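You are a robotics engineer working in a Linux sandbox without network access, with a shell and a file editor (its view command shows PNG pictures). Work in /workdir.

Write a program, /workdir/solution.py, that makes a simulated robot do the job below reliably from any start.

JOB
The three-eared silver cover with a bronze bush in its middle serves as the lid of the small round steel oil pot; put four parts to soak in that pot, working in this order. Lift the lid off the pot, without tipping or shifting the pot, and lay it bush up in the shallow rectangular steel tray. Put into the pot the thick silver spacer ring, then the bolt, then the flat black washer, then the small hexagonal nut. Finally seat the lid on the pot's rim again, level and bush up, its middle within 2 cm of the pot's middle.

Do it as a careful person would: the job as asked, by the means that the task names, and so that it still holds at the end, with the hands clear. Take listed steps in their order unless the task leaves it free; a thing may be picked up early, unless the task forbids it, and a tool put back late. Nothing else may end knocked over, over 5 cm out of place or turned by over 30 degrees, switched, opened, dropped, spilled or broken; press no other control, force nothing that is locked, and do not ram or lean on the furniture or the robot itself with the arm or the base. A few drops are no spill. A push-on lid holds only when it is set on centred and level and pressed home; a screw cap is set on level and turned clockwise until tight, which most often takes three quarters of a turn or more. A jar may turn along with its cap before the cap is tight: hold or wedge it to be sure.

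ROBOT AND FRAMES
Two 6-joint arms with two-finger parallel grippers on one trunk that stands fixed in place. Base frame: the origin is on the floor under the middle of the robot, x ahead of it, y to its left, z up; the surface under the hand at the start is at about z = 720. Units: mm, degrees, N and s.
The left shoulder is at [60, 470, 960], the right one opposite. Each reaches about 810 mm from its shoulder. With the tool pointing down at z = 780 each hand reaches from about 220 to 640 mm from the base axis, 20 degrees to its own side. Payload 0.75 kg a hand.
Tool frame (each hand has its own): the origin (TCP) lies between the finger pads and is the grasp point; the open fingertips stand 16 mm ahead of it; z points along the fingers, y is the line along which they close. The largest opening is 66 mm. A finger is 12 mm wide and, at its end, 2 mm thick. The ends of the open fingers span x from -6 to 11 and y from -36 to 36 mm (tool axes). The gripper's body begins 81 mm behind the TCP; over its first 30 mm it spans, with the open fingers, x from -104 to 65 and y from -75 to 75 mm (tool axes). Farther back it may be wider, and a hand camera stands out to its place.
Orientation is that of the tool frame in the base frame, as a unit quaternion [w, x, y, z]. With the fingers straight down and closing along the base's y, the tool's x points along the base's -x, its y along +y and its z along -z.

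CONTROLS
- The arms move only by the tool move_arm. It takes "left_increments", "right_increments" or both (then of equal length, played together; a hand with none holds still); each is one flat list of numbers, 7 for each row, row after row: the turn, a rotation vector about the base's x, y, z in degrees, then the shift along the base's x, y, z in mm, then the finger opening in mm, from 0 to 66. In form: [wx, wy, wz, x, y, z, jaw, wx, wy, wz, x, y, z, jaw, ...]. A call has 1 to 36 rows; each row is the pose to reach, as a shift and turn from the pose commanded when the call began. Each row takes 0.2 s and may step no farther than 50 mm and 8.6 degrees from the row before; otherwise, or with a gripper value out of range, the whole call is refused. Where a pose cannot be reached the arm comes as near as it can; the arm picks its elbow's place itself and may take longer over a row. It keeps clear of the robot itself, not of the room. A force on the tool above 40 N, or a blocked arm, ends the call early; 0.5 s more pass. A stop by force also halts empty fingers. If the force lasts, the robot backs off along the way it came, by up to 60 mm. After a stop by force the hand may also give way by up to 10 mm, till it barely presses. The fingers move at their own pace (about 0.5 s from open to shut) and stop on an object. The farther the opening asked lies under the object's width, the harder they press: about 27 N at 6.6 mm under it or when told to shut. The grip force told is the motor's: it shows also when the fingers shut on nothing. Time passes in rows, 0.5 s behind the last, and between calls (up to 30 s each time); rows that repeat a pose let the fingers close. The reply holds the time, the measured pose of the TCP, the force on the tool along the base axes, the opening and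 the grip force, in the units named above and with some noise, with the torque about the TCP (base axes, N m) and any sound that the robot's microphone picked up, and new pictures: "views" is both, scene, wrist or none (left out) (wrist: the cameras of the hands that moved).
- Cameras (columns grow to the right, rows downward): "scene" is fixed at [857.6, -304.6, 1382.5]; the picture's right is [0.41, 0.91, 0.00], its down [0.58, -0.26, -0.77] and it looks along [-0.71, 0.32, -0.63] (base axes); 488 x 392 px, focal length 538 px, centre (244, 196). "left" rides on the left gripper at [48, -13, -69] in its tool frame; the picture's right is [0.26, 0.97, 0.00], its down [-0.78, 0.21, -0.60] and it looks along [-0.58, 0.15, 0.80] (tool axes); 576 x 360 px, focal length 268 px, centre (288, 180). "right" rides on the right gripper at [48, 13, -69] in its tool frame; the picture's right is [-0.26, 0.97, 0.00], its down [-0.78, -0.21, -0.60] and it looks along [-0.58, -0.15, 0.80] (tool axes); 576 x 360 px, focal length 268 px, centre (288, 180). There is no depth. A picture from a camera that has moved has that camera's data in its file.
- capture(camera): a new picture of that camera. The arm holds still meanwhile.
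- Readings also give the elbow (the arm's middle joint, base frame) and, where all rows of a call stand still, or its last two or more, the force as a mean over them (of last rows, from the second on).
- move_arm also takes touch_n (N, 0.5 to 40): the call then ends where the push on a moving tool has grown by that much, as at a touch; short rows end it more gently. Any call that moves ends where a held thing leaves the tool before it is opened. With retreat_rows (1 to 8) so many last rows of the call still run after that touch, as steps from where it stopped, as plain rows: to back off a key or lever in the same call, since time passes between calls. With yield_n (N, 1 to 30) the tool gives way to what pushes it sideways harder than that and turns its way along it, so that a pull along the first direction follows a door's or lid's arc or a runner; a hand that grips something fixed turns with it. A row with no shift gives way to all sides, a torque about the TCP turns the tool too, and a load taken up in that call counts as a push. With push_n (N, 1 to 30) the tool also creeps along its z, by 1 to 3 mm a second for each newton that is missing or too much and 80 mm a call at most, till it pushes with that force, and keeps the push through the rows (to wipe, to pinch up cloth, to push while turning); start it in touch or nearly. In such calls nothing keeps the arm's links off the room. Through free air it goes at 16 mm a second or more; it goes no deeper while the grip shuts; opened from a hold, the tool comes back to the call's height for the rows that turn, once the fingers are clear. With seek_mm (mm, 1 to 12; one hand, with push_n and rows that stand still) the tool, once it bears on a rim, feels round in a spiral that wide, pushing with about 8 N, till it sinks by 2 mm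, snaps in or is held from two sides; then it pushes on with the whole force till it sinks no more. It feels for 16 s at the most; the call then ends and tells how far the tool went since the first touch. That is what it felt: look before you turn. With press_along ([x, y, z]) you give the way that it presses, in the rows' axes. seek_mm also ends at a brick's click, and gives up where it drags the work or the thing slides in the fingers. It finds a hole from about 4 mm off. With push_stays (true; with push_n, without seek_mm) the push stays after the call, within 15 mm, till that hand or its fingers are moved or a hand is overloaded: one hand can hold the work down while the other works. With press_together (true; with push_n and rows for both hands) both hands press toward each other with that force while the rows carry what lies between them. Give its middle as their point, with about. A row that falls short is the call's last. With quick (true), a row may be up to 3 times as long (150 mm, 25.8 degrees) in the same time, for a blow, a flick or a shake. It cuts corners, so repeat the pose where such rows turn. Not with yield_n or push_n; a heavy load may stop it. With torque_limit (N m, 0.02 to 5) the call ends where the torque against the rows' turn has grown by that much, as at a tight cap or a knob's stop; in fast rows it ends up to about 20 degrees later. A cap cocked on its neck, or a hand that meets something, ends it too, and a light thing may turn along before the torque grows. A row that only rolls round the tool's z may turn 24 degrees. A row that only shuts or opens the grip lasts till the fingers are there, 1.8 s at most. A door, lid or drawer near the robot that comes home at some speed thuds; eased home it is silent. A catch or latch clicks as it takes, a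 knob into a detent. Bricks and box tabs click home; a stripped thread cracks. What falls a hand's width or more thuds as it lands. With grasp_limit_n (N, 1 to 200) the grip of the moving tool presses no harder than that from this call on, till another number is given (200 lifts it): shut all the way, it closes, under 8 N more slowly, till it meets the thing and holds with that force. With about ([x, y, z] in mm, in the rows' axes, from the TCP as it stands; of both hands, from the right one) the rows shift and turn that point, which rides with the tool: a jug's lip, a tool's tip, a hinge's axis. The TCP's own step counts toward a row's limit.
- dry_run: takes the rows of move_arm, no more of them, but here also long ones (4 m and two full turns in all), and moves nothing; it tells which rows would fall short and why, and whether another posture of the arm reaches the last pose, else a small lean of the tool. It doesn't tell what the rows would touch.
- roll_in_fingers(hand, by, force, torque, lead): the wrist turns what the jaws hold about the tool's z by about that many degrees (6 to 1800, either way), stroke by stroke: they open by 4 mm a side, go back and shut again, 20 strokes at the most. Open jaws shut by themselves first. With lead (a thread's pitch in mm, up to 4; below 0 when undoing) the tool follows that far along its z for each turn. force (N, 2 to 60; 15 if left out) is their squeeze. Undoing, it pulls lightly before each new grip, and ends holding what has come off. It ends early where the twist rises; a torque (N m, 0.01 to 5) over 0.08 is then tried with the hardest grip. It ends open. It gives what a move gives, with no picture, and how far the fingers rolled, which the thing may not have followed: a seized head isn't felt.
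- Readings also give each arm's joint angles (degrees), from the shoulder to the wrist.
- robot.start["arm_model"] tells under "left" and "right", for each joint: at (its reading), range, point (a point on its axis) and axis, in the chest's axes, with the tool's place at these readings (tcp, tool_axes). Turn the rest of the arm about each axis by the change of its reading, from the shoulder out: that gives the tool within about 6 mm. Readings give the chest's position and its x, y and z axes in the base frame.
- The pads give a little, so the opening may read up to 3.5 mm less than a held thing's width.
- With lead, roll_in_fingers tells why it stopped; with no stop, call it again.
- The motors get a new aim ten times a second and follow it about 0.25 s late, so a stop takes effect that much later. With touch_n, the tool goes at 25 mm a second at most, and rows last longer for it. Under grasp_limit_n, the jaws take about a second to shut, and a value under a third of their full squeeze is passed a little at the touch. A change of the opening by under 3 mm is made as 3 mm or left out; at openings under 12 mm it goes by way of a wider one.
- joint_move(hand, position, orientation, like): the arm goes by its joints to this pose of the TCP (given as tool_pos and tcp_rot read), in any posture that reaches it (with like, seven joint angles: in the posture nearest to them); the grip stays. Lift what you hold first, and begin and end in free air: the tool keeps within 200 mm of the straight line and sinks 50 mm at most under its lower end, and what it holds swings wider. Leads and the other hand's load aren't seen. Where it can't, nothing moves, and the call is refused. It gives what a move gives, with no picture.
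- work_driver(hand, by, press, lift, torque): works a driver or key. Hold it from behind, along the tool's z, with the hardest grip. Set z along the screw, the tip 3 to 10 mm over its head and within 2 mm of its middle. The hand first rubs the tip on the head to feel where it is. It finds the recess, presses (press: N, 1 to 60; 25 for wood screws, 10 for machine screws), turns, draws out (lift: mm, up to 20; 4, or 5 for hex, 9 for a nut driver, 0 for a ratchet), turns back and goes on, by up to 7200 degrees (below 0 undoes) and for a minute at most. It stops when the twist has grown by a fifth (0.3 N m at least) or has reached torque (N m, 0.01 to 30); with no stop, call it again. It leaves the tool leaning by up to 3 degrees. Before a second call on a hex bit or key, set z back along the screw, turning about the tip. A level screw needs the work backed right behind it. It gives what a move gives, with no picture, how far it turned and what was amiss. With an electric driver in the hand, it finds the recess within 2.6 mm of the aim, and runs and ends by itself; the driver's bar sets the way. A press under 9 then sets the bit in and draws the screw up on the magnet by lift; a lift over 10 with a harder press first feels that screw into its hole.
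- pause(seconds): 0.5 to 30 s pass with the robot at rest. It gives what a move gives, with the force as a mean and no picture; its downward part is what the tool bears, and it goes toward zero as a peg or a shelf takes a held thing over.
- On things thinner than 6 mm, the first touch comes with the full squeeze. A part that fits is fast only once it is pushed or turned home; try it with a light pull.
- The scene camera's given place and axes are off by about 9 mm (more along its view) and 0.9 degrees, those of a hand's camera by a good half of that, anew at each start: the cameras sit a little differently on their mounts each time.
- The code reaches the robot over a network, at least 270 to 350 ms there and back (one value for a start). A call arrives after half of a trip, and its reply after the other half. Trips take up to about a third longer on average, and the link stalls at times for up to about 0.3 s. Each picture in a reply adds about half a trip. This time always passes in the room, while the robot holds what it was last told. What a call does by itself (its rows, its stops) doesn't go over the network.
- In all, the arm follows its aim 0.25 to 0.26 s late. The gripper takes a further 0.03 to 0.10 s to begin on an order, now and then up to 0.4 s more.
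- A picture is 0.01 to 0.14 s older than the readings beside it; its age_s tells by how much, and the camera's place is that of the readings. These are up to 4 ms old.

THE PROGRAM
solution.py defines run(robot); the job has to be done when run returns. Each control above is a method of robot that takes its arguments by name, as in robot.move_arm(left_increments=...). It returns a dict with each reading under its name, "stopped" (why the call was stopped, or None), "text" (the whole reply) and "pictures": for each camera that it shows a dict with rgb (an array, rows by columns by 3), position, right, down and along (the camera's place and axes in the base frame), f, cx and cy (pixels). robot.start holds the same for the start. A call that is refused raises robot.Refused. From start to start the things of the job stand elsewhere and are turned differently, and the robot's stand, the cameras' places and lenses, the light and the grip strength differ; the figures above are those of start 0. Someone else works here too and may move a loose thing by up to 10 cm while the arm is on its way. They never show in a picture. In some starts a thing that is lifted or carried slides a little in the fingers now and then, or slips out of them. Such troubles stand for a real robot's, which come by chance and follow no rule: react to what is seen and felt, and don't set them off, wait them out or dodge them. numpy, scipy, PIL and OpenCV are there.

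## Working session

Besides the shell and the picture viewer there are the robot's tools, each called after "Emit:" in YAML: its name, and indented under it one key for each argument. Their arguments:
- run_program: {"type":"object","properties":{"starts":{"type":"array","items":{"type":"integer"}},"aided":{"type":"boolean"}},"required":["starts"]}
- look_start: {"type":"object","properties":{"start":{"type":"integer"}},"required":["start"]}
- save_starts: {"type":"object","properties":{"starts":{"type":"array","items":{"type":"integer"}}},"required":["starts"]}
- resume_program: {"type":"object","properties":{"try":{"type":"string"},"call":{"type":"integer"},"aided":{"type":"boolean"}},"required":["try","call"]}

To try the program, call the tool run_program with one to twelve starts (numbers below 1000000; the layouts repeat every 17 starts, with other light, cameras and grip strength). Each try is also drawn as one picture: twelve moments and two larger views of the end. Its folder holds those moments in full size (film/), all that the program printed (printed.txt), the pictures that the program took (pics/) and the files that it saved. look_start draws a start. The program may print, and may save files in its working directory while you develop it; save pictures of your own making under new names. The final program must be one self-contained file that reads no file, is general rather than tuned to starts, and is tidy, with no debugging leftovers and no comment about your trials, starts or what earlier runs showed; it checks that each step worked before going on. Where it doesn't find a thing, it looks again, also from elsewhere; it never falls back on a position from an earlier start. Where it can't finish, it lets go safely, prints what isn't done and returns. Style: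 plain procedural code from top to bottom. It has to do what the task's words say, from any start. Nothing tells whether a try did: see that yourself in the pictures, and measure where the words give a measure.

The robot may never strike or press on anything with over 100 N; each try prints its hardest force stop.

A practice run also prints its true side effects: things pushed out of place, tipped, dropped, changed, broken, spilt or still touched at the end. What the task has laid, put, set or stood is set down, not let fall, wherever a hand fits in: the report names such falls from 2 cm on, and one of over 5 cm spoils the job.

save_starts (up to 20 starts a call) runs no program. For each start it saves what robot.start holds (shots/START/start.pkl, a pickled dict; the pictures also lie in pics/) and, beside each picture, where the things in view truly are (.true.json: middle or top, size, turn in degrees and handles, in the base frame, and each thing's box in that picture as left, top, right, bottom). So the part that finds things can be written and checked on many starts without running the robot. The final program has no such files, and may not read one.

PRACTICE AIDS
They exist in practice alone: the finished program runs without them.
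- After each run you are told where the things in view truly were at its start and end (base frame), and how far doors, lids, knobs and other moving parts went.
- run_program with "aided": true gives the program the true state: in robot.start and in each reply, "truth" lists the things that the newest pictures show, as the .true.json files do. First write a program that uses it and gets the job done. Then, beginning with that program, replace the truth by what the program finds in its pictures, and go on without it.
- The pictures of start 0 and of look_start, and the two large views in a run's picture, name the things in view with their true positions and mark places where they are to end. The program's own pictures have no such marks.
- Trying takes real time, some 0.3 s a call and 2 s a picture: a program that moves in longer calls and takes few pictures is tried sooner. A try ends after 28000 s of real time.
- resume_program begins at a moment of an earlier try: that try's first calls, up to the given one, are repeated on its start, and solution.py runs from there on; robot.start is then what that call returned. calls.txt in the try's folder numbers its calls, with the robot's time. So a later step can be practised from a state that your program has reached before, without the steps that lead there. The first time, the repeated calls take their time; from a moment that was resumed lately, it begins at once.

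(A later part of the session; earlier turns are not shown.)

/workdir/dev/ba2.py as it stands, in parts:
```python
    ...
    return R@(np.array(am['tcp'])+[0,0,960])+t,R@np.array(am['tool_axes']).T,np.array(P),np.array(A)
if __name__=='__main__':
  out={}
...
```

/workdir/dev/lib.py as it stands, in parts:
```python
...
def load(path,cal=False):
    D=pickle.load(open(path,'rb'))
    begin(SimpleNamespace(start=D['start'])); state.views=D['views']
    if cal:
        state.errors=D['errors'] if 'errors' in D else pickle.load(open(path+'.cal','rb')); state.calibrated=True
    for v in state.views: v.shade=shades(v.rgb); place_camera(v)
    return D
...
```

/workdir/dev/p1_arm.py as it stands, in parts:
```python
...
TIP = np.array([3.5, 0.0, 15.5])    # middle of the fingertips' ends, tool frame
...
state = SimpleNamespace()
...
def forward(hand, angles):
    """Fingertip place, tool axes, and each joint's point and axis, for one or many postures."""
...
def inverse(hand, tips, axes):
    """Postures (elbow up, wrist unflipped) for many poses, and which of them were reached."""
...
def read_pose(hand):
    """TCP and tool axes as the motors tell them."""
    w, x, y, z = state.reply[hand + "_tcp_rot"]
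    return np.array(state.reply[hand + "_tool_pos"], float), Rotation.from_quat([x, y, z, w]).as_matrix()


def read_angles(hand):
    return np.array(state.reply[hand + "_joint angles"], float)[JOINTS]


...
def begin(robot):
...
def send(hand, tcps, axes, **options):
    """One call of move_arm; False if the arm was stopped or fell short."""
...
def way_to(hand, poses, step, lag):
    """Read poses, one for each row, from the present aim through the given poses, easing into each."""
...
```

```bash
cd /workdir && cat dev/p4_plan.py dev/p5_job.py dev/hook.py dev/build.sh dev/lib.py dev/show.py
```

```text
# ------------------------------------------------------------------ planning

def grip(width, opening, height, radius, period, tilt, lean, slant):
    """Width across the fingers; their opening on the way down; their height over the thing's foot; its radius;
    the turn after which it grips alike; and how many degrees of tilt, lean and slant it readily bears."""
    return SimpleNamespace(width=width, opening=opening, height=height, radius=radius, period=period,
                           tilt=tilt, lean=lean, slant=slant)


GRIPS = {
    "lid": grip(52, 66, 10.5, 50, 0, 12, 2, 0.01),
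    "spacer": grip(42, 58, 9, 21, 0, 10, 4, 9),
    "bolt": grip(10, 26, 0.5, 31, 180, 12, 7, 14),
    "washer": grip(25, 40, 0, 12.5, 0, 4, 1, 25),
    "nut": grip(16, 32, 0.5, 9.5, 60, 10, 5, 25),
}
POT_INSIDE, POT_HEIGHT, FLOOR = 37.0, 50.0, 3.0


def map_clutter(views):
    """Points where the views agree on an edge: the outlines of whatever else stands on the bench."""
    xs, ys = np.arange(228.0, 740, 2), np.arange(-500.0, 500, 2)
    found = []
    for z in state.bench + np.arange(0.0, 100, 4):
        total, own, count = 0, 0, 0
        for view in views:
            signed, _, seen = edges(view, xs, ys, z)
            total, own, count = total + signed, own + abs(signed) ** 2, count + seen.astype(int)
        agreement = (abs(total) ** 2 - own) / np.maximum(count * (count - 1), 20)
        i, j = np.nonzero(agreement > 0.5)
        found.append(np.c_[xs[i], ys[j], np.full(len(i), z), agreement[i, j]])
    found = np.vstack(found)
    points, wins = found[:, :3], 0
    for view in views:      # of the points on one ray, only the one most agreed on is real
        column, row = pixels(view, points).round().astype(int).T
        inside = np.flatnonzero((column >= 0) & (column < view.open.shape[1]) & (row >= 0) & (row < len(view.open)))
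        inside = inside[view.open[row[inside], column[inside]] > 0]
        best, votes = np.zeros(view.open.shape, np.float32), np.zeros(len(points))
        np.maximum.at(best, (row[inside], column[inside]), found[inside, 3])
        best = cv2.dilate(best, np.ones((3, 3)))
        votes[inside] = np.where(found[inside, 3] > best[row[inside], column[inside]] - 0.04, 1, -1)
        wins = wins + votes
    points = points[wins > 0]
    for name, thing in state.things.items():
        own_height = (points[:, 2] > state.bench + 3) & (points[:, 2] < thing.place[2] + KINDS[name].top + 9)
        points = points[from_outline(thing, points[:, 0] + 1j * points[:, 1]) > np.where(own_height, 12, 2)]
    points = points[np.unique(points // 4, axis=0, return_index=True)[1]]
    return points[cKDTree(points).query_ball_point(points, 10, return_length=True) > 4]


def from_outline(thing, points):
    """How far points (x + iy) lie outside a thing, seen from above."""
    return KINDS[thing.name].outline((points - complex(*thing.place[:2])) * np.exp(-1j * np.radians(thing.yaw)))


def circle(middle, radius, count=24):
    angles = np.linspace(0, 2 * np.pi, count, endpoint=False)
    return middle + radius * np.c_[np.cos(angles), np.sin(angles), np.zeros(count)]


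def obstacles(near, besides):
    """Top points of the clutter and of the job's things round a place."""
    ticks = np.arange(-150.0, 150, 3)
    grid = (near[0] + ticks[:, None] + 1j * (near[1] + ticks)).ravel()
    points = [state.clutter[np.hypot(*(state.clutter - near)[:, :2].T) < 150]]
    for name, thing in state.things.items():
        if name not in besides:
            edge = grid[abs(from_outline(thing, grid) + 1) < 1.5]
            points.append(np.c_[edge.real, edge.imag, np.full(len(edge), thing.place[2] + KINDS[name].top)])
    return np.vstack(points)


def gaps(points, poses, opening):
    """For each pose, the distances from the gripper to the points; below zero where it is in their way."""
    local = np.einsum("npi,nij->npj", points - poses[:, None, :3], tool_axes(*poses[:, 3:].T))
    x, y, back = local[..., 0], abs(local[..., 1]), -local[..., 2]
    fingers = np.max([-back, (-4.5 - 0.44 * back - x) / 1.09, (x - 4.5 - 0.25 * back) / 1.03,
                      (y - opening / 2 - 1 - np.minimum(0.53 * back, 29)) / 1.13], 0)
    body = np.max([82 - back, -112 - x, x - 64, y - 78], 0)
    return np.minimum(fingers, body)


def room(points, poses, opening):
    """The gap to the nearest few points, so that a single false point counts little."""
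    far = np.full((len(poses), 4), 99.0)
    return np.sort(np.hstack([gaps(points, poses, opening), far]), 1)[:, :4].mean(1)


def crowding(points, poses, opening):
    """The cost of coming near the points, the bench's edge or the robot's stand, or of reaching over tall things."""
    height = points[:, 2] - state.bench
    flat, standing, tall = points[height < 7], points[height >= 7], points[height > 28]
    feet = (standing - [0, 0, state.bench]) * [1, 1, 0.4] + [0, 0, state.bench]
    stand = np.array([[186, y, z] for y in np.arange(-520, 520, 25) for z in (780, 805, 830)], float)
    return ((np.maximum(10 - room(np.vstack([standing, feet]), poses, opening), 0) / 2.5) ** 2
            + np.clip(5 - room(flat, poses, opening), 0, 5) / 3
            + np.maximum(-room(tall * [1, 1, 0] + [0, 0, state.bench + 160], poses, opening), 0) / 80
            + (np.maximum(-gaps(stand, poses, opening).min(1), 0) / 4) ** 2)


def backed(pose, by):
    """Poses drawn back along their fingers."""
    pose = np.array(pose, float)
    pose[..., :3] -= by * tool_axes(*pose[..., 3:].T)[..., 2]
    return pose


def stances(hand, tip, yaws, tilts, leans, highest):
    """The poses with the fingertips at a place that the arm can hold there and above it, and their costs."""
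    bearing = np.degrees(np.arctan2(*(tip - state.arms[hand].points[1])[1::-1]))
    poses = np.array([[*tip, bearing + wrap(yaw - bearing), tilt, lean]
                      for yaw in yaws for tilt in tilts for lean in leans])
    above = poses.copy()
    above[:, 2] = highest
    cost = np.maximum(strain(hand, poses), strain(hand, above))
    return poses[np.isfinite(cost)], cost[np.isfinite(cost)]


def plans(thing, goal, hands):
    """Ways to take a thing and to set it down with its foot at goal, best first: hand and the two poses."""
    model, found = GRIPS[thing.name], []
    every_yaw, tilts = np.arange(0.0, 360, 10), np.arange(-12.0, 37, 3)
    yaws = thing.yaw + np.arange(0, 360, model.period) if model.period else every_yaw
    leans = np.arange(-24.0, 25, 6) if model.period else [0.0]
    carry = state.bench + POT_HEIGHT + 25 + model.height
    for hand in hands:
        takes, take_cost = stances(hand, thing.place + [0, 0, model.height], yaws, tilts, leans, thing.place[2] + 45)
        puts, put_cost = stances(hand, goal + [0, 0, model.height], every_yaw, tilts, leans, carry)
        if not len(takes) or not len(puts):
            continue
        take_cost += (takes[:, 4] / model.tilt) ** 2 + (takes[:, 5] / model.lean) ** 2
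        besides = ["lid", "pot"] if thing.name == "lid" else [thing.name]
        take_cost += crowding(obstacles(thing.place, besides), takes, model.opening)
        put_cost += (puts[:, 4] / 12) ** 2 + (puts[:, 5] / 8) ** 2
        put_cost += crowding(obstacles(goal, [thing.name, "pot"]), puts, model.width + 8)
        slant = cdist(takes[:, 4:], puts[:, 4:]) / model.slant
        swing = cdist(takes[:, 3:4], puts[:, 3:4]) / (25 if thing.name == "lid" else 120)
        cost = take_cost[:, None] + put_cost + slant ** 2 + swing ** 2
        found += [(row.min(), hand, take, puts[row.argmin()]) for take, row in zip(takes, cost) if row.min() < 1000]
    return [plan[1:] for plan in sorted(found, key=lambda plan: plan[0])]


def allowed(hand, pose):
    """Whether the robot's own check lets the hand come down to a pose."""
    line = np.array([state.aim[hand], within_reach(hand, backed(pose, 150)), backed(pose, 40), pose])
    rows = rows_for(hand, *as_read(hand, line[1:, :3], tool_axes(*line[1:, 3:].T)))
    return "would fall short" not in state.robot.dry_run(**{hand + "_increments": rows})["text"]


def seat_in_pot(name, pose, lowest):
    """The pose moved to where the fingers get deepest into the pot, with room for them and the part."""
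    model, pot = GRIPS[name], state.things["pot"].place
    rim = circle(pot + [0, 0, POT_HEIGHT], POT_INSIDE, 72)
    free = max(POT_INSIDE - model.radius - 6, 0)
    shifts = [shift for shift in np.mgrid[-9:10, -9:10].reshape(2, -1).T if np.hypot(*shift) <= free]
    for z in np.arange(lowest, pot[2] + POT_HEIGHT):
        poses = np.array([[*(pot[:2] + shift), z, *pose[3:]] for shift in shifts])
        gap = gaps(rim, poses, model.width + 5).min(1)
        if gap.max() > 2.5:
            break
    return poses[np.argmax(np.minimum(gap, 7) - 0.05 * np.hypot(*np.transpose(shifts)))]


def viewpoints(hand, target, count):
    """Easy poses, well apart, from which the hand's camera sees a place in front of its fingers."""
    bearing = np.degrees(np.arctan2(*(target - state.arms[hand].points[1])[1::-1]))
    poses = np.array([[0, 0, 0, bearing + yaw, tilt, lean] for yaw in range(-60, 61, 20)
                      for tilt in range(-20, 41, 10) for lean in range(-20, 21, 10)], float)
    poses[:, :3] = target + tool_axes(*poses[:, 3:].T) @ [25, 0, -175]
    cost = strain(hand, poses) + (poses[:, 4] / 25) ** 2 + (poses[:, 5] / 25) ** 2 + 99 * (poses[:, 0] < 220)
    chosen = []
    while len(chosen) < count and cost.min() < 99:
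        chosen.append(poses[cost.argmin()])
        cost = cost + np.maximum(110 - np.linalg.norm(poses[:, :3] - chosen[-1][:3], axis=1), 0) / 15
    return chosen


# ------------------------------------------------------------------- the job

PARTS = ("spacer", "bolt", "washer", "nut")
# the right hand's poses for looking over the bench; the left hand's mirror them
SURVEY = [(300, -290, 950, -20, -15, 0), (290, -290, 970, 80, -20, 0), (360, -190, 980, 50, -20, 0),
          (280, -130, 970, 80, -25, 0), (440, -110, 930, 150, 0, 0), (330, -30, 970, 50, -5, 0),
          (330, -50, 880, 20, 20, 20), (340, -150, 860, 10, 0, -20), (430, -130, 930, -70, 0, 0),
          (320, -130, 980, 20, -25, 0)]
PARKED = (320, -330, 980, 0, 0, 0)
MIRROR = {"left": np.array([1.0, -1, 1, -1, 1, -1]), "right": np.ones(6)}


def other(hand):
    return HANDS[hand == "left"]


def travel(hand, pose):
    """Take an empty hand to a pose, above everything on the bench, with the other hand out of the way."""
    park(other(hand))
    start, end = state.aim[hand].copy(), np.array(pose, float)
    start[2] = max(start[2], state.bench + 140)
    end[2] = max(end[2], min(start[2], state.bench + 200))
    move(hand, start, end, pose, rest=2)


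def park(hand):
    goal, start = PARKED * MIRROR[hand], state.aim[hand].copy()
    if not np.allclose(start, goal):
        start[2] = max(start[2], state.bench + 200)
        move(hand, start, goal)


def survey():
    """Look over the whole bench with both hands."""
    views = []
    for hand in reversed(HANDS):
        travel(hand, SURVEY[0] * MIRROR[hand])
        for pose in SURVEY:
            move(hand, pose * MIRROR[hand], rest=2)
            views.append(look(hand))
    return views


def look_round(hand, place, count=3):
    views = []
    state.jaw[hand] = OPEN
    for pose in viewpoints(hand, place, count):
        travel(hand, pose)
        views.append(look(hand))
    return views


def on_open_bench(points):
    """Where a loose part can lie: not in the tray and not under the pot or the lid."""
    return np.min([from_outline(state.things[name], points) for name in ("tray", "pot", "lid")], 0) > 0


def take_stock():
    views = survey()
    calibrate(views)
    calibrate(views)
    middle = np.array([440.0, 0.0])
    lid = at_best_height(find("lid", views, middle, 450, BENCH + POT_HEIGHT), views, 12)
    state.bench = lid.place[2] - POT_HEIGHT
    state.things = {"lid": lid, "pot": SimpleNamespace(name="pot", place=lid.place - [0, 0, POT_HEIGHT], yaw=0.0)}
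    state.things["tray"] = find("tray", views, middle, 450, state.bench)
    for name in PARTS:
        state.things[name] = find(name, views, middle, 450, state.bench, on_open_bench)
    state.clutter = map_clutter(views)


def holds(hand, name):
    return -4.5 < state.reply[hand + "_gripper_width"] - GRIPS[name].width < 3.5


def take(hand, name, pose):
    """Come down on a thing, looking on the way, and lift it a little. False if it isn't in the hand."""
    model, pose = GRIPS[name], pose.copy()
    pose[2] += 4.5 * abs(np.sin(np.radians(pose[4]))) + model.opening / 2 * abs(np.sin(np.radians(pose[5])))
    travel(hand, backed(pose, 85))
    state.jaw[hand] = model.opening
    sink_to(hand, backed(pose, 55))
    for gap in (22, 0):
        known = state.things[name]
        seen = find(name, [look(hand)], known.place, 30, known.place[2])
        if not seen:
            return False
        state.things[name] = seen
        turned = (seen.yaw - known.yaw + model.period / 2) % model.period - model.period / 2 if model.period else 0
        if np.linalg.norm(seen.place - known.place) > 10 or abs(turned) > 12:
            return False
        pose += np.r_[seen.place - known.place, turned, 0, 0]
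        if lower(hand, backed(pose, gap)) > 4:
            rise(hand, 40)
            return False
    if name == "washer":
        lower(hand, pose - 3 * UP)
    set_jaw(hand, 0)
    state.hang = true_pose(hand)[0][2] - seen.place[2]
    rise(hand, 22)
    if not holds(hand, name):
        lower(hand, pose)
        set_jaw(hand, model.opening)
        rise(hand, 40)
        return False
    return True


def carry(hand, pose):
    """Bring what the hand holds to just above a pose, over the pot's rim."""
    height = state.bench + POT_HEIGHT + 32 + state.hang
    start, end = state.aim[hand].copy(), pose.copy()
    start[2] = end[2] = height
    move(hand, start, end, step=22)
    sink_to(hand, end - 18 * UP)


def set_down(hand, pose):
    """Lower in short steps to a pose, or until something bears the load. Returns how far above it that is."""
    top = state.aim[hand][2]
    for z in np.linspace(top, pose[2], int((top - pose[2]) / 9) + 2)[1:]:
        if lower(hand, np.r_[pose[:2], z, pose[3:]]) > 2.5:
            break
    return true_pose(hand)[0][2] - pose[2]


def transfer(name, goal):
    for attempt in range(4):
        hand, grasp, put = next(plan for plan in plans(state.things[name], goal, HANDS) if allowed(*plan[:2]))
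        if take(hand, name, grasp):
            break
    else:
        raise RuntimeError("not taken")
    if name == "lid":
        put[2] = goal[2] + state.hang - 3
    else:
        put = seat_in_pot(name, put, goal[2] + state.hang)
    carry(hand, put)
    look(hand)
    set_down(hand, put)
    look(hand)
    set_jaw(hand, GRIPS[name].width + (14 if name == "lid" else 5.5))
    rise(hand, 45)
    look_round(hand, goal + [0, 0, 20])
    if name == "lid":
        state.things["lid"].place = goal
    else:
        del state.things[name]


def run(robot):
    begin(robot)
    state.bench = BENCH
    take_stock()
    pot = state.things["pot"].place
    transfer("lid", state.things["tray"].place + [0, 0, FLOOR])
    for name, height in zip(PARTS, (1, 17, 30, 30)):
        transfer(name, pot + [0, 0, FLOOR + height])
    transfer("lid", pot + [0, 0, POT_HEIGHT])
    for hand in HANDS:
        park(hand)


# ---- development only
import pickle, traceback, functools
np.set_printoptions(precision=1, suppress=True, linewidth=200)
_out = open('trace.txt', 'w')
_T = {}
_N = {'lid':'bearing end cover','pot':'assembly oil pot','tray':'steel drip tray','spacer':'steel spacer','bolt':'bolt','washer':'black steel washer','nut':'nut'}
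_calls = [0]
def _log(*a): print('%3d %5.1f' % (_calls[0], state.reply['time_s']), *a, file=_out, flush=True)
def _fmt(x):
    if isinstance(x, SimpleNamespace) and hasattr(x, 'score'): return '%s%s y%.0f s%.2f' % (x.name, x.place, x.yaw, x.score)
    if isinstance(x, list): return '[%d]' % len(x)
    if isinstance(x, float): return '%.1f' % x
    if callable(x): return ''
    return str(x)
def _trace(name, after=False):
    if name not in globals(): return
    f = globals()[name]
    def g(*a, **k):
        r = f(*a, **k)
        extra = ''
        if after:
            h = a[0]; extra = 'miss %s lag %s w %.1f F %s' % (pose_now(h) - state.aim[h], state.lag[h], state.reply[h + '_gripper_width'], state.reply[h + '_force'])
        _log(name, *map(_fmt, a), '->', _fmt(r), extra)
        return r
    globals()[name] = g
for _n in ('sink_to', 'lower', 'rise', 'set_jaw'): _trace(_n, True)
for _n in ('find', 'at_best_height', 'take', 'carry', 'set_down', 'seat_in_pot', 'allowed', 'transfer', 'search', 'put_lid', 'put_part', 'held_offset'): _trace(_n)
_look = look
def look(hand):
    v = _look(hand); v.tag = traceback.extract_stack()[-2].name; v.truth = dict(_T); v.call = _calls[0]
    if v.tag != 'survey': _log('look', hand, v.tag, 'view', len(state.views) - 1)
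    return v
_run = run
def run(robot):
    def note(r):
        for t in r.get('truth', []):
            if 'centre' in t:
                o = _T.get(t['name'])
                if o and t['name'] in _N.values() and (np.abs(np.subtract(o['centre'], t['centre'])).max() > 1.5 or abs(o['tilt'] - t['tilt']) > 1.5):
                    _log('   truth', t['name'], t['centre'], 'yaw', t['yaw'], 'tilt', t['tilt'])
                _T[t['name']] = t
    class R:
        start = robot.start
        Refused = robot.Refused
        def __getattr__(s, n):
            def g(**k):
                r = getattr(robot, n)(**k); _calls[0] += 1; note(r)
                if r.get('stopped') or 'as far as the arm' in r['text']: _log('STOP', r.get('stopped'), r['text'][-260:].replace('\n', ' | '))
                for line in r['text'].split('\n'):
                    if 'sound' in line or 'heard' in line: _log('SOUND', line)
                if n == 'dry_run' and 'would fall short' in r['text']: _log('DRY', r['text'][:300])
                return r
            return g
    note(robot.start)
    try:
        _run(R())
    except Exception:
        print(traceback.format_exc()[-900:])
    finally:
        for v in state.views: v.shade = v.open = None
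        pickle.dump(dict(start=robot.start, views=state.views, truth=_T, errors=state.errors, bench=state.bench,
                         things=getattr(state, 'things', None), clutter=getattr(state, 'clutter', None)), open('log.pkl', 'wb'))
cd /workdir; cat dev/p[0-9]_*.py > solution.py; [ "$1" = final ] || cat dev/hook.py >> solution.py; python3 -c "import ast;ast.parse(open('solution.py').read())"
import os
os.environ['OMP_NUM_THREADS']=os.environ['OPENBLAS_NUM_THREADS']='1'
import glob,pickle,sys,time,os
import numpy as np
np.set_printoptions(precision=2,suppress=True,linewidth=170)
exec(''.join(open(f).read() for f in sorted(glob.glob('/workdir/dev/p[0-9]_*.py'))))
def load(path,cal=False):
    D=pickle.load(open(path,'rb'))
    begin(SimpleNamespace(start=D['start'])); state.views=D['views']
    if cal:
        state.errors=D['errors'] if 'errors' in D else pickle.load(open(path+'.cal','rb')); state.calibrated=True
    for v in state.views: v.shade=shades(v.rgb); place_camera(v)
    return D
def logs(pat='runs/00[4-6]_start*/log.pkl'):
    return sorted(glob.glob('/workdir/'+pat),key=lambda s:int(s.split('start')[1].split('/')[0]))
def ringpos(v,P,rad,kind):
    s=.25; a=np.arange(-32,32,s)
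    t,seen=from_above(v,v.rgb,P[0]+a,P[1]+a,P[2]); t=t.astype(np.float32)
    if seen[60:-60,60:-60].min()==0: return None
    f=-t.mean(2) if kind=='dark' else (t[...,0]+t[...,1])/2-t[...,2]
    b=np.arange(-18,18.01,s); rr=np.hypot(*np.meshgrid(b,b))
    T=((rr>rad[0])&(rr<rad[1])).astype(np.float32)
    m=cv2.matchTemplate(f,T,cv2.TM_CCOEFF_NORMED); i,j=np.unravel_index(m.argmax(),m.shape)
    return P+[a[i]+18,a[j]+18,0] if m.max()>.6 else None
def tri(views,P,rad,kind):
    A=np.zeros((3,3));b=np.zeros(3);c=0
    for v in views:
        W=ringpos(v,P,rad,kind)
        if W is None: continue
        d=W-v.place;d/=np.linalg.norm(d)
        if d[2]>-.75: continue
        M=np.eye(3)-np.outer(d,d);A+=M;b+=M@v.place;c+=1
    return np.linalg.solve(A,b)-P if c>2 else None
def offset(D):
    V=[v for v in state.views if v.tag=='survey']; T=D['truth']
    o=[tri(V,np.r_[T['black steel washer']['centre'][:2],722.5],(9.3,12.5),'dark'),tri(V,np.r_[T['bronze bush']['centre'][:2],801.],(10,14),'gold')]
    return np.mean([a for a in o if a is not None],0)
def fusedrgb(V,xs,ys,z):
    S=0;W=1e-9
    for v in V:
        t,seen=from_above(v,v.rgb,xs,ys,z)
        d2=(xs[:,None]-v.place[0])**2+(ys[None]-v.place[1])**2+(v.place[2]-z)**2
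        w=(seen*((v.place[2]-z)/d2*250)**2)[...,None]
        S=S+t/np.median(v.rgb[v.open>0],0)*w;W=W+w
    return (S/W*130).clip(0,255).astype(np.uint8)

NAMES={'lid':'bearing end cover','pot':'assembly oil pot','tray':'steel drip tray','spacer':'steel spacer','bolt':'bolt','washer':'black steel washer','nut':'nut'}
def pmap(job,items):
    from multiprocessing import Pool
    cv2.setNumThreads(1)
    with Pool(2) as p:
        for s in p.imap(job,items): print(s,flush=True)
import pickle,sys,cv2,numpy as np
D=pickle.load(open('/workdir/runs/%s/log.pkl'%sys.argv[1],'rb'))
ims=[]
for i in map(int,sys.argv[2:]):
    im=D['views'][i].rgb.copy(); cv2.putText(im,str(i),(4,16),0,.6,(255,255,0),1); ims.append(im)
k=min(3,len(ims)) if len(ims)!=4 else 2
ims+=[ims[0]*0]*(-len(ims)%k)
cv2.imwrite('/workdir/m.png',np.vstack([np.hstack(ims[i:i+k]) for i in range(0,len(ims),k)])[...,::-1])
```

```bash
cd /workdir && cat runs/007_start0/trace.txt | cut -c1-230 && python3 dev/show.py 007_start0 24 25 26 27 28 29
```

```text
 48  99.7 find lid [20] [440.   0.] 450 770.0 -> lid[397.1 -43.5 770. ] y0 s0.62 
 48  99.7 at_best_height lid[397.1 -43.5 770. ] y0 s0.62 [20] 12 -> lid[398.8 -42.9 766.4] y0 s0.73 
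 48  99.7 find tray [20] [440.   0.] 450 716.4 -> tray[314.1 223.8 716.4] y6 s0.63 
 48  99.7 find spacer [20] [440.   0.] 450 716.4  -> spacer[323.2 -95.4 716.4] y0 s0.77 
 48  99.7 find bolt [20] [440.   0.] 450 716.4  -> bolt[ 322.8 -324.7  716.4] y284 s0.54 
 48  99.7 find washer [20] [440.   0.] 450 716.4  -> washer[ 258.6 -214.6  716.4] y0 s0.83 
 48  99.7 find nut [20] [440.   0.] 450 716.4  -> nut[288.7  66.5 716.4] y40 s0.72 
 49  99.7 allowed left [398.8 -42.9 776.9 -60.    9.    0. ] -> True 
 51 133.6 sink_to left [394.5 -35.4 831.9 -60.    9.    0. ] -> None miss [-0.2  0.9  8.1  0.1  0.1 -1.2] lag [-0.1 -1.3 -7.8  0.7 -1.   0.1] w 65.9 F [2.9, -5.0, 6.2]
 52 133.6 look left take view 20
 52 133.6 find lid [1] [398.8 -42.9 766.4] 30 766.4 -> lid[397.6 -43.8 766.4] y0 s0.65 
 53 137.1 lower left [395.9 -40.8 799.3 -60.    9.    0. ] -> -4.5 miss [-1.5  2.8 -4.5  0.1 -0.5  0.1] lag [ 1.3 -4.  -3.3  0.2 -1.2 -0. ] w 65.9 F [-2.5, 6.6, 4.3]
 54 137.1 look left take view 21
 54 137.1 find lid [1] [397.6 -43.8 766.4] 30 766.4 -> lid[397.7 -43.2 766.4] y0 s0.73 
 55 139.9 lower left [397.7 -43.2 777.6 -60.    9.    0. ] -> -1.3 miss [-0.9  0.3 -1.3 -0.4 -0.5  0. ] lag [ 2.1 -4.3 -2.1 -0.2 -1.4  0.3] w 65.9 F [-15.3, 24.3, 3.9]
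 56 139.9    truth bearing end cover [400.0, -43.0, 780.0] yaw -87.0 tilt 0
 56 141.6 set_jaw left 0 -> None miss [ 0.7 -1.2 -1.2 -0.3  0.1  0.1] lag [ 2.1 -4.3 -2.1 -0.2 -1.4  0.3] w 50.3 F [-3.6, 7.5, 4.6]
 57 141.6    truth bearing end cover [392.0, -30.0, 782.0] yaw -87.0 tilt 2
 57 143.5 rise left 22 -> None miss [ -8.4  12.3 -20.1  -0.5  -3.5  -2.4] lag [ 2.1 -4.3 -2.1 -0.2 -1.4  0.3] w 50.1 F [-7.1, 9.6, -7.4]
 57 143.5 take left lid [398.8 -42.9 776.9 -60.    9.    0. ] -> True 
 58 143.5    truth bearing end cover [310.0, 226.0, 807.0] yaw -87.0 tilt 1
 59 148.4    truth bearing end cover [309.0, 228.0, 807.0] yaw -86.0 tilt 1
 60 149.7    truth bearing end cover [313.0, 225.0, 801.0] yaw -86.0 tilt 3
 60 151.5 sink_to left [314.1 223.8 790.4 -60.    9.    0. ] -> None miss [-1.4 -0.6  9.4 -0.2  0.3 -1.1] lag [ 1.2 -0.  -9.3  0.7 -0.8  0.3] w 50.1 F [1.4, -1.6, 4.9]
 60 151.5 carry left [314.1 223.8 726.4 -60.    9.    0. ] -> None 
 61 151.5 look left transfer view 22
 62 151.5    truth bearing end cover [316.0, 225.0, 785.0] yaw -86.0 tilt 3
 62 153.8 lower left [314.1 223.8 782.4 -60.    9.    0. ] -> 1.0 miss [ 0.9  0.1  1.  -0.   0.3 -0.1] lag [  0.4  -0.2 -10.2   1.   -0.8   0.3] w 50.1 F [2.2, -2.0, 4.2]
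 63 153.8    truth bearing end cover [315.0, 226.0, 774.0] yaw -86.0 tilt 3
 63 155.5 lower left [314.1 223.8 774.4 -60.    9.    0. ] -> -1.1 miss [ 0.5  1.2 -1.1 -0.1  0.2 -0. ] lag [ 0.1 -1.5 -9.   1.2 -0.8  0.5] w 50.1 F [2.1, -0.6, 5.5]
 64 155.5    truth bearing end cover [311.0, 227.0, 765.0] yaw -86.0 tilt 2
 64 157.2 lower left [314.1 223.8 766.4 -60.    9.    0. ] -> -2.1 miss [-3.1  2.2 -2.1  0.5 -0.8 -0.4] lag [ 2.9 -3.7 -6.9  0.7 -1.5 -0.1] w 50.1 F [-4.5, 5.9, 3.9]
 65 157.2    truth bearing end cover [314.0, 225.0, 760.0] yaw -87.0 tilt 2
 65 158.9 lower left [314.1 223.8 758.4 -60.    9.    0. ] -> 0.3 miss [-0.8  0.2  0.3 -0.4 -0.2  0. ] lag [ 3.5 -3.9 -7.2  0.5 -1.5  0.3] w 50.1 F [-6.5, 5.5, 4.3]
 66 158.9    truth bearing end cover [316.0, 223.0, 753.0] yaw -86.0 tilt 3
 66 160.7 lower left [314.1 223.8 750.4 -60.    9.    0. ] -> 1.2 miss [ 1.7 -1.7  1.2  0.   0.5  0.2] lag [ 2.  -2.2 -8.4  0.8 -1.1  0.3] w 50.1 F [0.8, -0.4, 5.0]
 67 160.7    truth bearing end cover [314.0, 224.0, 744.0] yaw -86.0 tilt 2
 67 162.4 lower left [314.1 223.8 742.4 -60.    9.    0. ] -> -0.1 miss [-0.4 -0.5 -0.1  0.1 -0.2  0.2] lag [ 2.3 -1.7 -8.4  0.6 -1.   0.2] w 50.1 F [0.8, 0.6, 5.8]
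 68 162.4    truth bearing end cover [313.0, 225.0, 736.0] yaw -86.0 tilt 2
 68 164.2 lower left [314.1 223.8 734.4 -60.    9.    0. ] -> 0.1 miss [-1.1 -0.1  0.1 -0.1 -0.1 -0.2] lag [ 3.3 -1.6 -8.5  0.5 -1.2  0.3] w 50.1 F [-1.8, 0.5, 4.6]
 69 164.2    truth bearing end cover [316.0, 224.0, 734.0] yaw -85.0 tilt 0
 69 165.9 lower left [314.1 223.8 726.4 -60.    9.    0. ] -> 6.3 miss [ 1.4 -1.4  6.3 -0.2  0.5  0.1] lag [ 3.3 -1.6 -8.5  0.5 -1.2  0.3] w 50.0 F [-7.6, 4.0, 20.3]
 69 165.9 set_down left [314.1 223.8 726.4 -60.    9.    0. ] -> 6.3 
 70 165.9 look left transfer view 23
 71 165.9    truth bearing end cover [311.0, 221.0, 734.0] yaw -84.0 tilt 0
 71 168.2 set_jaw left 66 -> None miss [ 3.8 -0.8  6.4  0.1  0.9  0.2] lag [ 3.3 -1.6 -8.5  0.5 -1.2  0.3] w 65.9 F [-4.5, 4.6, 18.8]
 72 168.2    truth bearing end cover [308.0, 220.0, 734.0] yaw -82.0 tilt 0
 72 171.1 rise left 45 -> None miss [-11.8   6.7   5.2  -0.1  -1.6  -3.4] lag [ 3.3 -1.6 -8.5  0.5 -1.2  0.3] w 65.9 F [-1.7, 0.9, -12.5]
 74 174.2 look left look_round view 24
 76 179.2 look left look_round view 25
 79 188.4 look left look_round view 26
 79 188.4 transfer lid [314.1 223.8 719.4] -> None 
 80 188.4 allowed right [323.2 -95.4 725.4  70.    0.    0. ] -> True 
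 85 204.8 sink_to right [323.2 -95.4 780.4  70.    0.    0. ] -> None miss [0.1 0.5 6.6 0.2 0.5 0.7] lag [-0.3 -0.1 -6.6 -0.6 -0.6 -0.2] w 58.0 F [1.6, 3.5, 5.7]
 86 204.8 look right take view 27
 86 204.8 find spacer [1] [323.2 -95.4 716.4] 30 716.4 -> None 
 86 204.8 take right spacer [323.2 -95.4 725.4  70.    0.    0. ] -> False 
 87 204.8 allowed right [323.2 -95.4 725.4  70.    0.    0. ] -> True 
 89 211.3 sink_to right [323.2 -95.4 780.4  70.    0.    0. ] -> None miss [-0.7  0.4  6.6 -0.1  0.5  0.9] lag [ 0.4  0.1 -6.5 -0.6 -0.7  0.2] w 58.0 F [1.4, 1.5, 5.1]
 90 211.3 look right take view 28
 90 211.3 find spacer [1] [323.2 -95.4 716.4] 30 716.4 -> None 
 90 211.3 take right spacer [323.2 -95.4 725.4  70.    0.    0. ] -> False 
 91 211.3 allowed right [323.2 -95.4 725.4  70.    0.    0. ] -> True 
 93 217.7 sink_to right [323.2 -95.4 780.4  70.    0.    0. ] -> None miss [-0.6  0.2  5.9  0.   0.6  0.8] lag [ 0.3  0.3 -5.9 -0.7 -0.6 -0. ] w 58.0 F [0.6, 1.8, 4.9]
 94 217.7 look right take view 29
 94 217.7 find spacer [1] [323.2 -95.4 716.4] 30 716.4 -> None 
 94 217.7 take right spacer [323.2 -95.4 725.4  70.    0.    0. ] -> False 
 95 217.7 allowed right [323.2 -95.4 725.4  70.    0.    0. ] -> True 
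 97 224.0 sink_to right [323.2 -95.4 780.4  70.    0.    0. ] -> None miss [-0.3  0.1  6.5  0.   0.9  0.7] lag [ 0.1  0.4 -6.5 -1.  -0.4 -0. ] w 58.0 F [2.0, 3.2, 6.2]
 98 224.0 look right take view 30
 98 224.0 find spacer [1] [323.2 -95.4 716.4] 30 716.4 -> None 
 98 224.0 take right spacer [323.2 -95.4 725.4  70.    0.    0. ] -> False 
```

View /workdir/m.png

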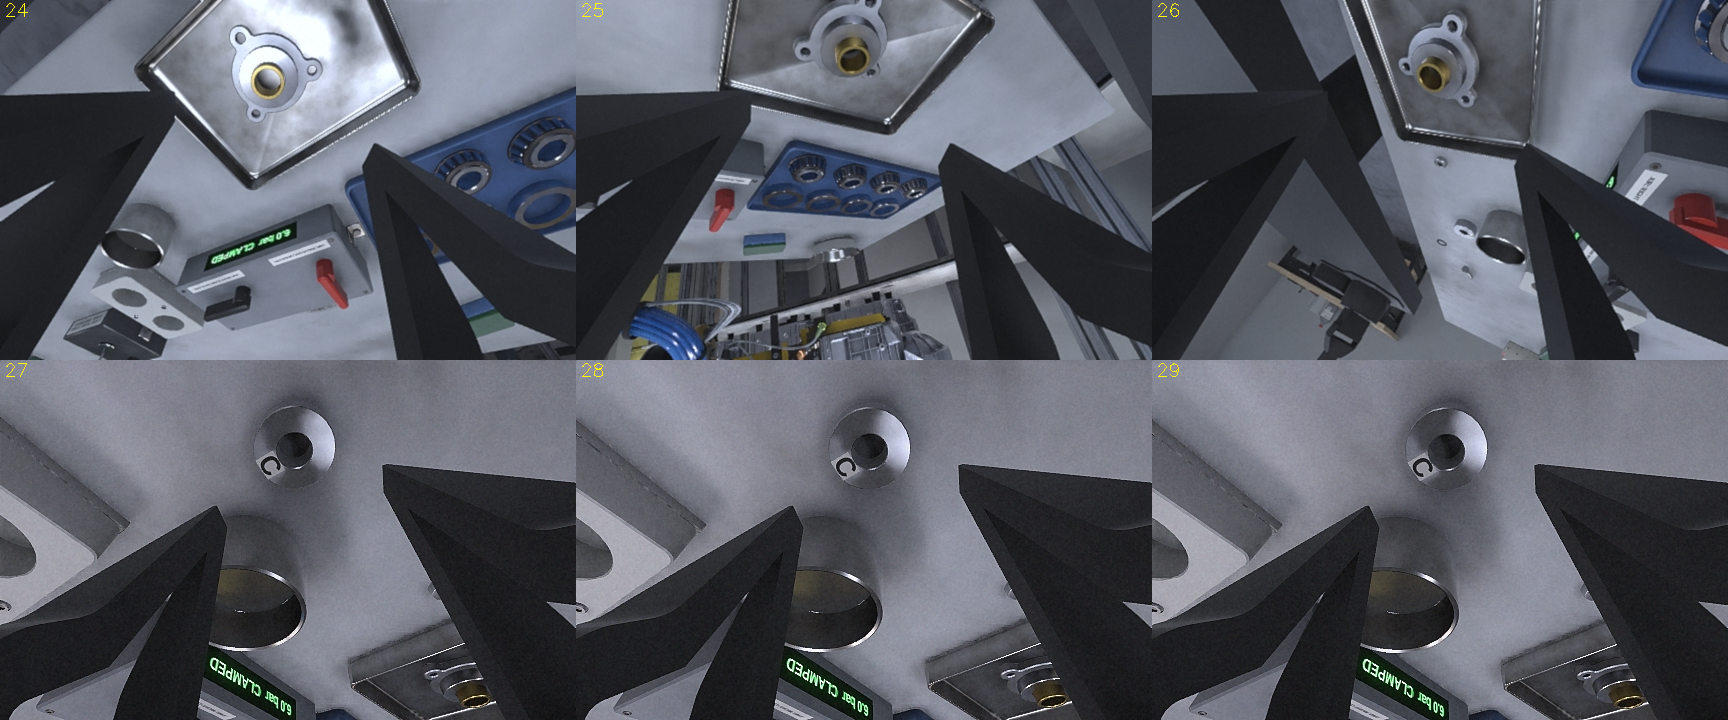

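```bash
cd /workdir && cat > dev/exp_fric.py <<'EOF'

import pickle
def run(robot):
    begin(robot)
    L=[]
    rng=np.random.default_rng(1)
    def go(hand,pose,step,tag,rest=2):
        before=read_angles(hand)
        way=way_to(hand,[np.array(pose,float)],step,np.zeros(6)); way+=[way[-1]]*rest
        state.aim[hand]=np.array(pose,float)
        for i in range(0,len(way),30):
            ok=send(hand,*zip(*way[i:i+30]))
        L.append(dict(hand=hand,tag=tag,way=way,before=before,cmd=state.command[hand],read=read_pose(hand),q=read_angles(hand),F=state.reply[hand+'_force'],ok=ok,t=state.reply['time_s']))
    for hand,m in (('right',np.ones(6)),('left',np.array([1.,-1,1,-1,1,-1]))):
        for base in [(300,-250,900,0,0,0),(430,-80,900,50,10,0),(300,-420,900,-20,0,0),(400,20,900,55,20,0)]:
            p=np.array(base)*m
            go(hand,p,30,'far')
            for k,d in ((2,40),(0,25),(1,25),(3,10),(4,6),(5,6)):
                for s in (1,0,-1,0):
                    q=p.copy(); q[k]+=s*d
                    if k==2: q[k]+=20
                    go(hand,q,12,'s%d'%k)
            state.reply=robot.pause(seconds=3)
            L.append(dict(L[-1],tag='pause',read=read_pose(hand),q=read_angles(hand),F=state.reply[hand+'_force'],t=state.reply['time_s']))
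        go(hand,np.array((320,-330,980,0,0,0))*m,30,'far')
    pickle.dump(dict(start={k:v for k,v in robot.start.items() if k!='pictures'},L=L),open('fric.pkl','wb'))
EOF
cat dev/p1_arm.py dev/exp_fric.py > solution.py
```

```text
(no output)
```

Emit:
run_program:
  starts: [0,3,9]
  aided: true

```text
start 0: the program ran to its end; ended at 404 s after 210 calls; force stops 3, the hardest at 40 N; side effects: none; picture: runs/008_start0/film.png
truly, at the start (base frame, mm): bearing end cover middle [400.0, -40.0, 780.0], turned -90.0 degrees; steel drip tray top [313.0, 227.0, 723.0], turned 7.0 degrees; steel spacer middle [325.0, -94.0, 728.0], turned 87.0 degrees; assembly oil pot middle [400.0, -40.0, 745.0], turned -90.0 degrees; bolt middle [327.0, -323.0, 729.0], turned -76.0 degrees; black steel washer middle [262.0, -214.0, 721.0], turned 49.0 degrees; nut middle [289.0, 69.0, 724.0], turned -73.0 degrees; bronze bush middle [400.0, -40.0, 791.0], slid to 0.0 (shut 0.0, open 11.0); black clamp lever middle [530.0, 29.0, 794.0], turned to 0.0 degrees (shut 0.0, open 90.0); gauge power key middle [578.0, -330.0, 855.0], slid to -0.0 (shut 0.0, open 2.0); red air valve middle [546.0, 170.0, 794.0], turned to 90.0 degrees (shut 0.0, open 90.0); steel drip tray middle [313.0, 227.0, 732.0], turned 7.0 degrees; gauge lifting lever middle [595.0, -374.0, 858.0], turned to -0.0 degrees (shut 0.0, open 60.0); gauge plunger middle [590.0, -330.0, 801.0], slid to -0.0 (shut 0.0, open 37.0); taper roller bearing middle [510.0, 280.0, 735.0], turned 0.0 degrees; bearing outer ring middle [605.0, 278.0, 732.0], turned -90.0 degrees
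truly, at the end (base frame, mm): bearing end cover middle [400.0, -40.0, 780.0], turned -90.0 degrees; steel drip tray top [313.0, 227.0, 723.0], turned 7.0 degrees; steel spacer middle [325.0, -94.0, 728.0], turned 87.0 degrees; assembly oil pot middle [400.0, -40.0, 745.0], turned -90.0 degrees; bolt middle [327.0, -323.0, 729.0], turned -76.0 degrees; black steel washer middle [262.0, -214.0, 721.0], turned 49.0 degrees; nut middle [289.0, 69.0, 724.0], turned -73.0 degrees; bronze bush middle [400.0, -40.0, 791.0], slid to 0.0 (shut 0.0, open 11.0); black clamp lever middle [530.0, 29.0, 794.0], turned to 0.0 degrees (shut 0.0, open 90.0); red air valve middle [546.0, 170.0, 794.0], turned to 90.0 degrees (shut 0.0, open 90.0); steel drip tray middle [313.0, 227.0, 732.0], turned 7.0 degrees; taper roller bearing middle [510.0, 280.0, 735.0], turned 0.0 degrees; bearing outer ring middle [605.0, 278.0, 732.0], turned -90.0 degrees
truly, parts that move: bronze bush slides from 0 (shut) to 11 (open) mm: 0 at the start, 0 to 0 on the way, 0 at the end; black clamp lever turns from 0 (shut) to 90 (open) degrees: 0 at the start, 0 to 0 on the way, 0 at the end; gauge power key slides from 0 (shut) to 2 (open) mm: -0 at the start, -0 to -0 on the way, -0 at the end; red air valve turns from 0 (shut) to 90 (open) degrees: 90 at the start, 90 to 90 on the way, 90 at the end; gauge lifting lever turns from 0 (shut) to 60 (open) degrees: -0 at the start, -0 to -0 on the way, -0 at the end; gauge plunger slides from 0 (shut) to 37 (open) mm: -0 at the start, -0 to -0 on the way, -0 at the end

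start 3: the program ran to its end; ended at 407 s after 210 calls; force stops 4, the hardest at 40 N; side effects: none; picture: runs/008_start3/film.png
truly, at the start (base frame, mm): bearing end cover middle [400.0, -36.0, 780.0], turned -90.0 degrees; steel drip tray top [318.0, 213.0, 723.0], turned -111.0 degrees; steel spacer middle [402.0, -171.0, 728.0], turned 169.0 degrees; assembly oil pot middle [400.0, -36.0, 745.0], turned -90.0 degrees; bolt middle [398.0, -274.0, 729.0], turned -95.0 degrees; black steel washer middle [322.0, -136.0, 721.0], turned -79.0 degrees; nut middle [282.0, 3.0, 724.0], turned 22.0 degrees; bronze bush middle [400.0, -36.0, 791.0], slid to 0.0 (shut 0.0, open 11.0); gauge power key middle [578.0, -380.0, 855.0], slid to -0.0 (shut 0.0, open 2.0); gauge lifting lever middle [595.0, -424.0, 858.0], turned to -0.0 degrees (shut 0.0, open 60.0); black clamp lever middle [530.0, -21.0, 794.0], turned to 0.0 degrees (shut 0.0, open 90.0); red air valve middle [546.0, 120.0, 794.0], turned to 90.0 degrees (shut 0.0, open 90.0); gauge plunger middle [590.0, -380.0, 801.0], slid to -0.0 (shut 0.0, open 37.0); steel drip tray middle [318.0, 213.0, 732.0], turned -111.0 degrees; taper roller bearing middle [510.0, 284.0, 735.0], turned 0.0 degrees; taper roller bearing middle [510.0, 364.0, 735.0], turned -30.0 degrees
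truly, at the end (base frame, mm): bearing end cover middle [400.0, -36.0, 780.0], turned -90.0 degrees; steel drip tray top [318.0, 213.0, 723.0], turned -111.0 degrees; steel spacer middle [402.0, -171.0, 728.0], turned 169.0 degrees; assembly oil pot middle [400.0, -36.0, 745.0], turned -90.0 degrees; bolt middle [398.0, -274.0, 729.0], turned -95.0 degrees; bronze bush middle [400.0, -36.0, 791.0], slid to 0.0 (shut 0.0, open 11.0); black clamp lever middle [530.0, -21.0, 794.0], turned to 0.0 degrees (shut 0.0, open 90.0); red air valve middle [546.0, 120.0, 794.0], turned to 90.0 degrees (shut 0.0, open 90.0); steel drip tray middle [318.0, 213.0, 732.0], turned -111.0 degrees; taper roller bearing middle [510.0, 284.0, 735.0], turned 0.0 degrees; bearing outer ring middle [605.0, 282.0, 732.0], turned -90.0 degrees; gauge plunger middle [590.0, -380.0, 801.0], slid to -0.0 (shut 0.0, open 37.0); taper roller bearing middle [510.0, 364.0, 735.0], turned -30.0 degrees; bearing outer ring middle [605.0, 362.0, 732.0], turned -90.0 degrees; gauge lifting lever middle [595.0, -424.0, 858.0], turned to -0.0 degrees (shut 0.0, open 60.0); blue parts tray middle [560.0, 404.0, 729.0], turned -90.0 degrees
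truly, parts that move: bronze bush slides from 0 (shut) to 11 (open) mm: 0 at the start, 0 to 0 on the way, 0 at the end; gauge power key slides from 0 (shut) to 2 (open) mm: -0 at the start, -0 to -0 on the way, -0 at the end; gauge lifting lever turns from 0 (shut) to 60 (open) degrees: -0 at the start, -0 to -0 on the way, -0 at the end; black clamp lever turns from 0 (shut) to 90 (open) degrees: 0 at the start, 0 to 0 on the way, 0 at the end; red air valve turns from 0 (shut) to 90 (open) degrees: 90 at the start, 90 to 90 on the way, 90 at the end; gauge plunger slides from 0 (shut) to 37 (open) mm: -0 at the start, -0 to -0 on the way, -0 at the end

start 9: the program ran to its end; ended at 404 s after 210 calls; force stops 4, the hardest at 40 N; side effects: none; picture: runs/008_start9/film.png
truly, at the start (base frame, mm): bearing end cover middle [400.0, -61.0, 780.0], turned -90.0 degrees; steel drip tray top [290.0, 119.0, 723.0], turned -109.0 degrees; steel spacer middle [353.0, -157.0, 728.0], turned 48.0 degrees; assembly oil pot middle [400.0, -61.0, 745.0], turned -90.0 degrees; bolt middle [379.0, -245.0, 729.0], turned 67.0 degrees; black steel washer middle [280.0, -286.0, 721.0], turned 22.0 degrees; nut middle [275.0, -97.0, 724.0], turned -141.0 degrees; bronze bush middle [400.0, -61.0, 791.0], slid to 0.0 (shut 0.0, open 11.0); black clamp lever middle [530.0, -21.0, 794.0], turned to 0.0 degrees (shut 0.0, open 90.0); gauge power key middle [578.0, -380.0, 855.0], slid to -0.0 (shut 0.0, open 2.0); steel drip tray middle [290.0, 119.0, 732.0], turned -109.0 degrees; red air valve middle [546.0, 120.0, 794.0], turned to 90.0 degrees (shut 0.0, open 90.0); gauge lifting lever middle [595.0, -424.0, 858.0], turned to -0.0 degrees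 (shut 0.0, open 60.0); gauge plunger middle [590.0, -380.0, 801.0], slid to -0.0 (shut 0.0, open 37.0); bearing outer ring middle [605.0, 257.0, 732.0], turned -90.0 degrees; taper roller bearing middle [510.0, 339.0, 735.0], turned -30.0 degrees
truly, at the end (base frame, mm): bearing end cover middle [400.0, -61.0, 780.0], turned -90.0 degrees; steel drip tray top [290.0, 119.0, 723.0], turned -109.0 degrees; steel spacer middle [353.0, -157.0, 728.0], turned 48.0 degrees; assembly oil pot middle [400.0, -61.0, 745.0], turned -90.0 degrees; bolt middle [379.0, -245.0, 729.0], turned 67.0 degrees; black steel washer middle [280.0, -286.0, 721.0], turned 22.0 degrees; nut middle [275.0, -97.0, 724.0], turned -141.0 degrees; bronze bush middle [400.0, -61.0, 791.0], slid to 0.0 (shut 0.0, open 11.0); black clamp lever middle [530.0, -21.0, 794.0], turned to 0.0 degrees (shut 0.0, open 90.0); red air valve middle [546.0, 120.0, 794.0], turned to 90.0 degrees (shut 0.0, open 90.0); steel drip tray middle [290.0, 119.0, 732.0], turned -109.0 degrees; taper roller bearing middle [510.0, 339.0, 735.0], turned -30.0 degrees; taper roller bearing middle [510.0, 259.0, 735.0], turned 0.0 degrees; taper roller bearing middle [510.0, 419.0, 735.0], turned -60.0 degrees; blue parts tray middle [560.0, 379.0, 729.0], turned -90.0 degrees; taper roller bearing middle [510.0, 499.0, 735.0], turned -90.0 degrees
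truly, parts that move: bronze bush slides from 0 (shut) to 11 (open) mm: 0 at the start, 0 to 0 on the way, 0 at the end; black clamp lever turns from 0 (shut) to 90 (open) degrees: 0 at the start, 0 to 0 on the way, 0 at the end; gauge power key slides from 0 (shut) to 2 (open) mm: -0 at the start, -0 to -0 on the way, -0 at the end; red air valve turns from 0 (shut) to 90 (open) degrees: 90 at the start, 90 to 90 on the way, 90 at the end; gauge lifting lever turns from 0 (shut) to 60 (open) degrees: -0 at the start, -0 to -0 on the way, -0 at the end; gauge plunger slides from 0 (shut) to 37 (open) mm: -0 at the start, -0 to -0 on the way, -0 at the end
```

```bash
cd /workdir && cat > dev/t20.py <<'EOF'
from lib import *
import matplotlib
matplotlib.use('Agg')
import matplotlib.pyplot as plt
def jac(hand,q):
    tip,rot,points,axes=forward(hand,q)
    return tip,rot,points,axes
def joint_lag(hand,q,read,cmd):
    # joint change that carries the read pose to the commanded one
    tip,rot,_,_=forward(hand,q)
    rt=read[0]+read[1]@TIP; ct=cmd[0]+cmd[1]@TIP
    a,ok=inverse(hand,[tip,tip+ct-rt],[rot,cmd[1]@read[1].T@rot])
    return a[1]-a[0], np.linalg.norm(tip-rt)
if __name__=='__main__':
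    fig,ax=plt.subplots(3,6,figsize=(20,10))
    for r,s in enumerate((0,3,9)):
        D=pickle.load(open('/workdir/runs/008_start%d/fric.pkl'%s,'rb'))
        begin(SimpleNamespace(start=D['start']))
        for e in D['L']:
            h=e['hand']
            lag,err=joint_lag(h,e['q'],e['read'],e['cmd'])
            if not e['ok']: print(s,h,e['tag'],'stop',e['before'],e['q'],e['F'],len(e['way'])); continue
            if e['tag'] in('far','pause'): 
                print(s,h,e['tag'],lag,'fk err %.1f'%err); continue
            mv=e['q']-e['before']
            for j in range(6): ax[r,j].plot(mv[j],lag[j],'.',c='r' if h=='right' else 'b')
    for a in ax.ravel(): a.grid()
    plt.tight_layout(); plt.savefig('/workdir/m.png',dpi=80)
EOF
cd dev && python3 t20.py
```

```text
Traceback (most recent call last):
  File "/workdir/dev/t20.py", line 2, in <module>
    import matplotlib
ModuleNotFoundError: No module named 'matplotlib'
```

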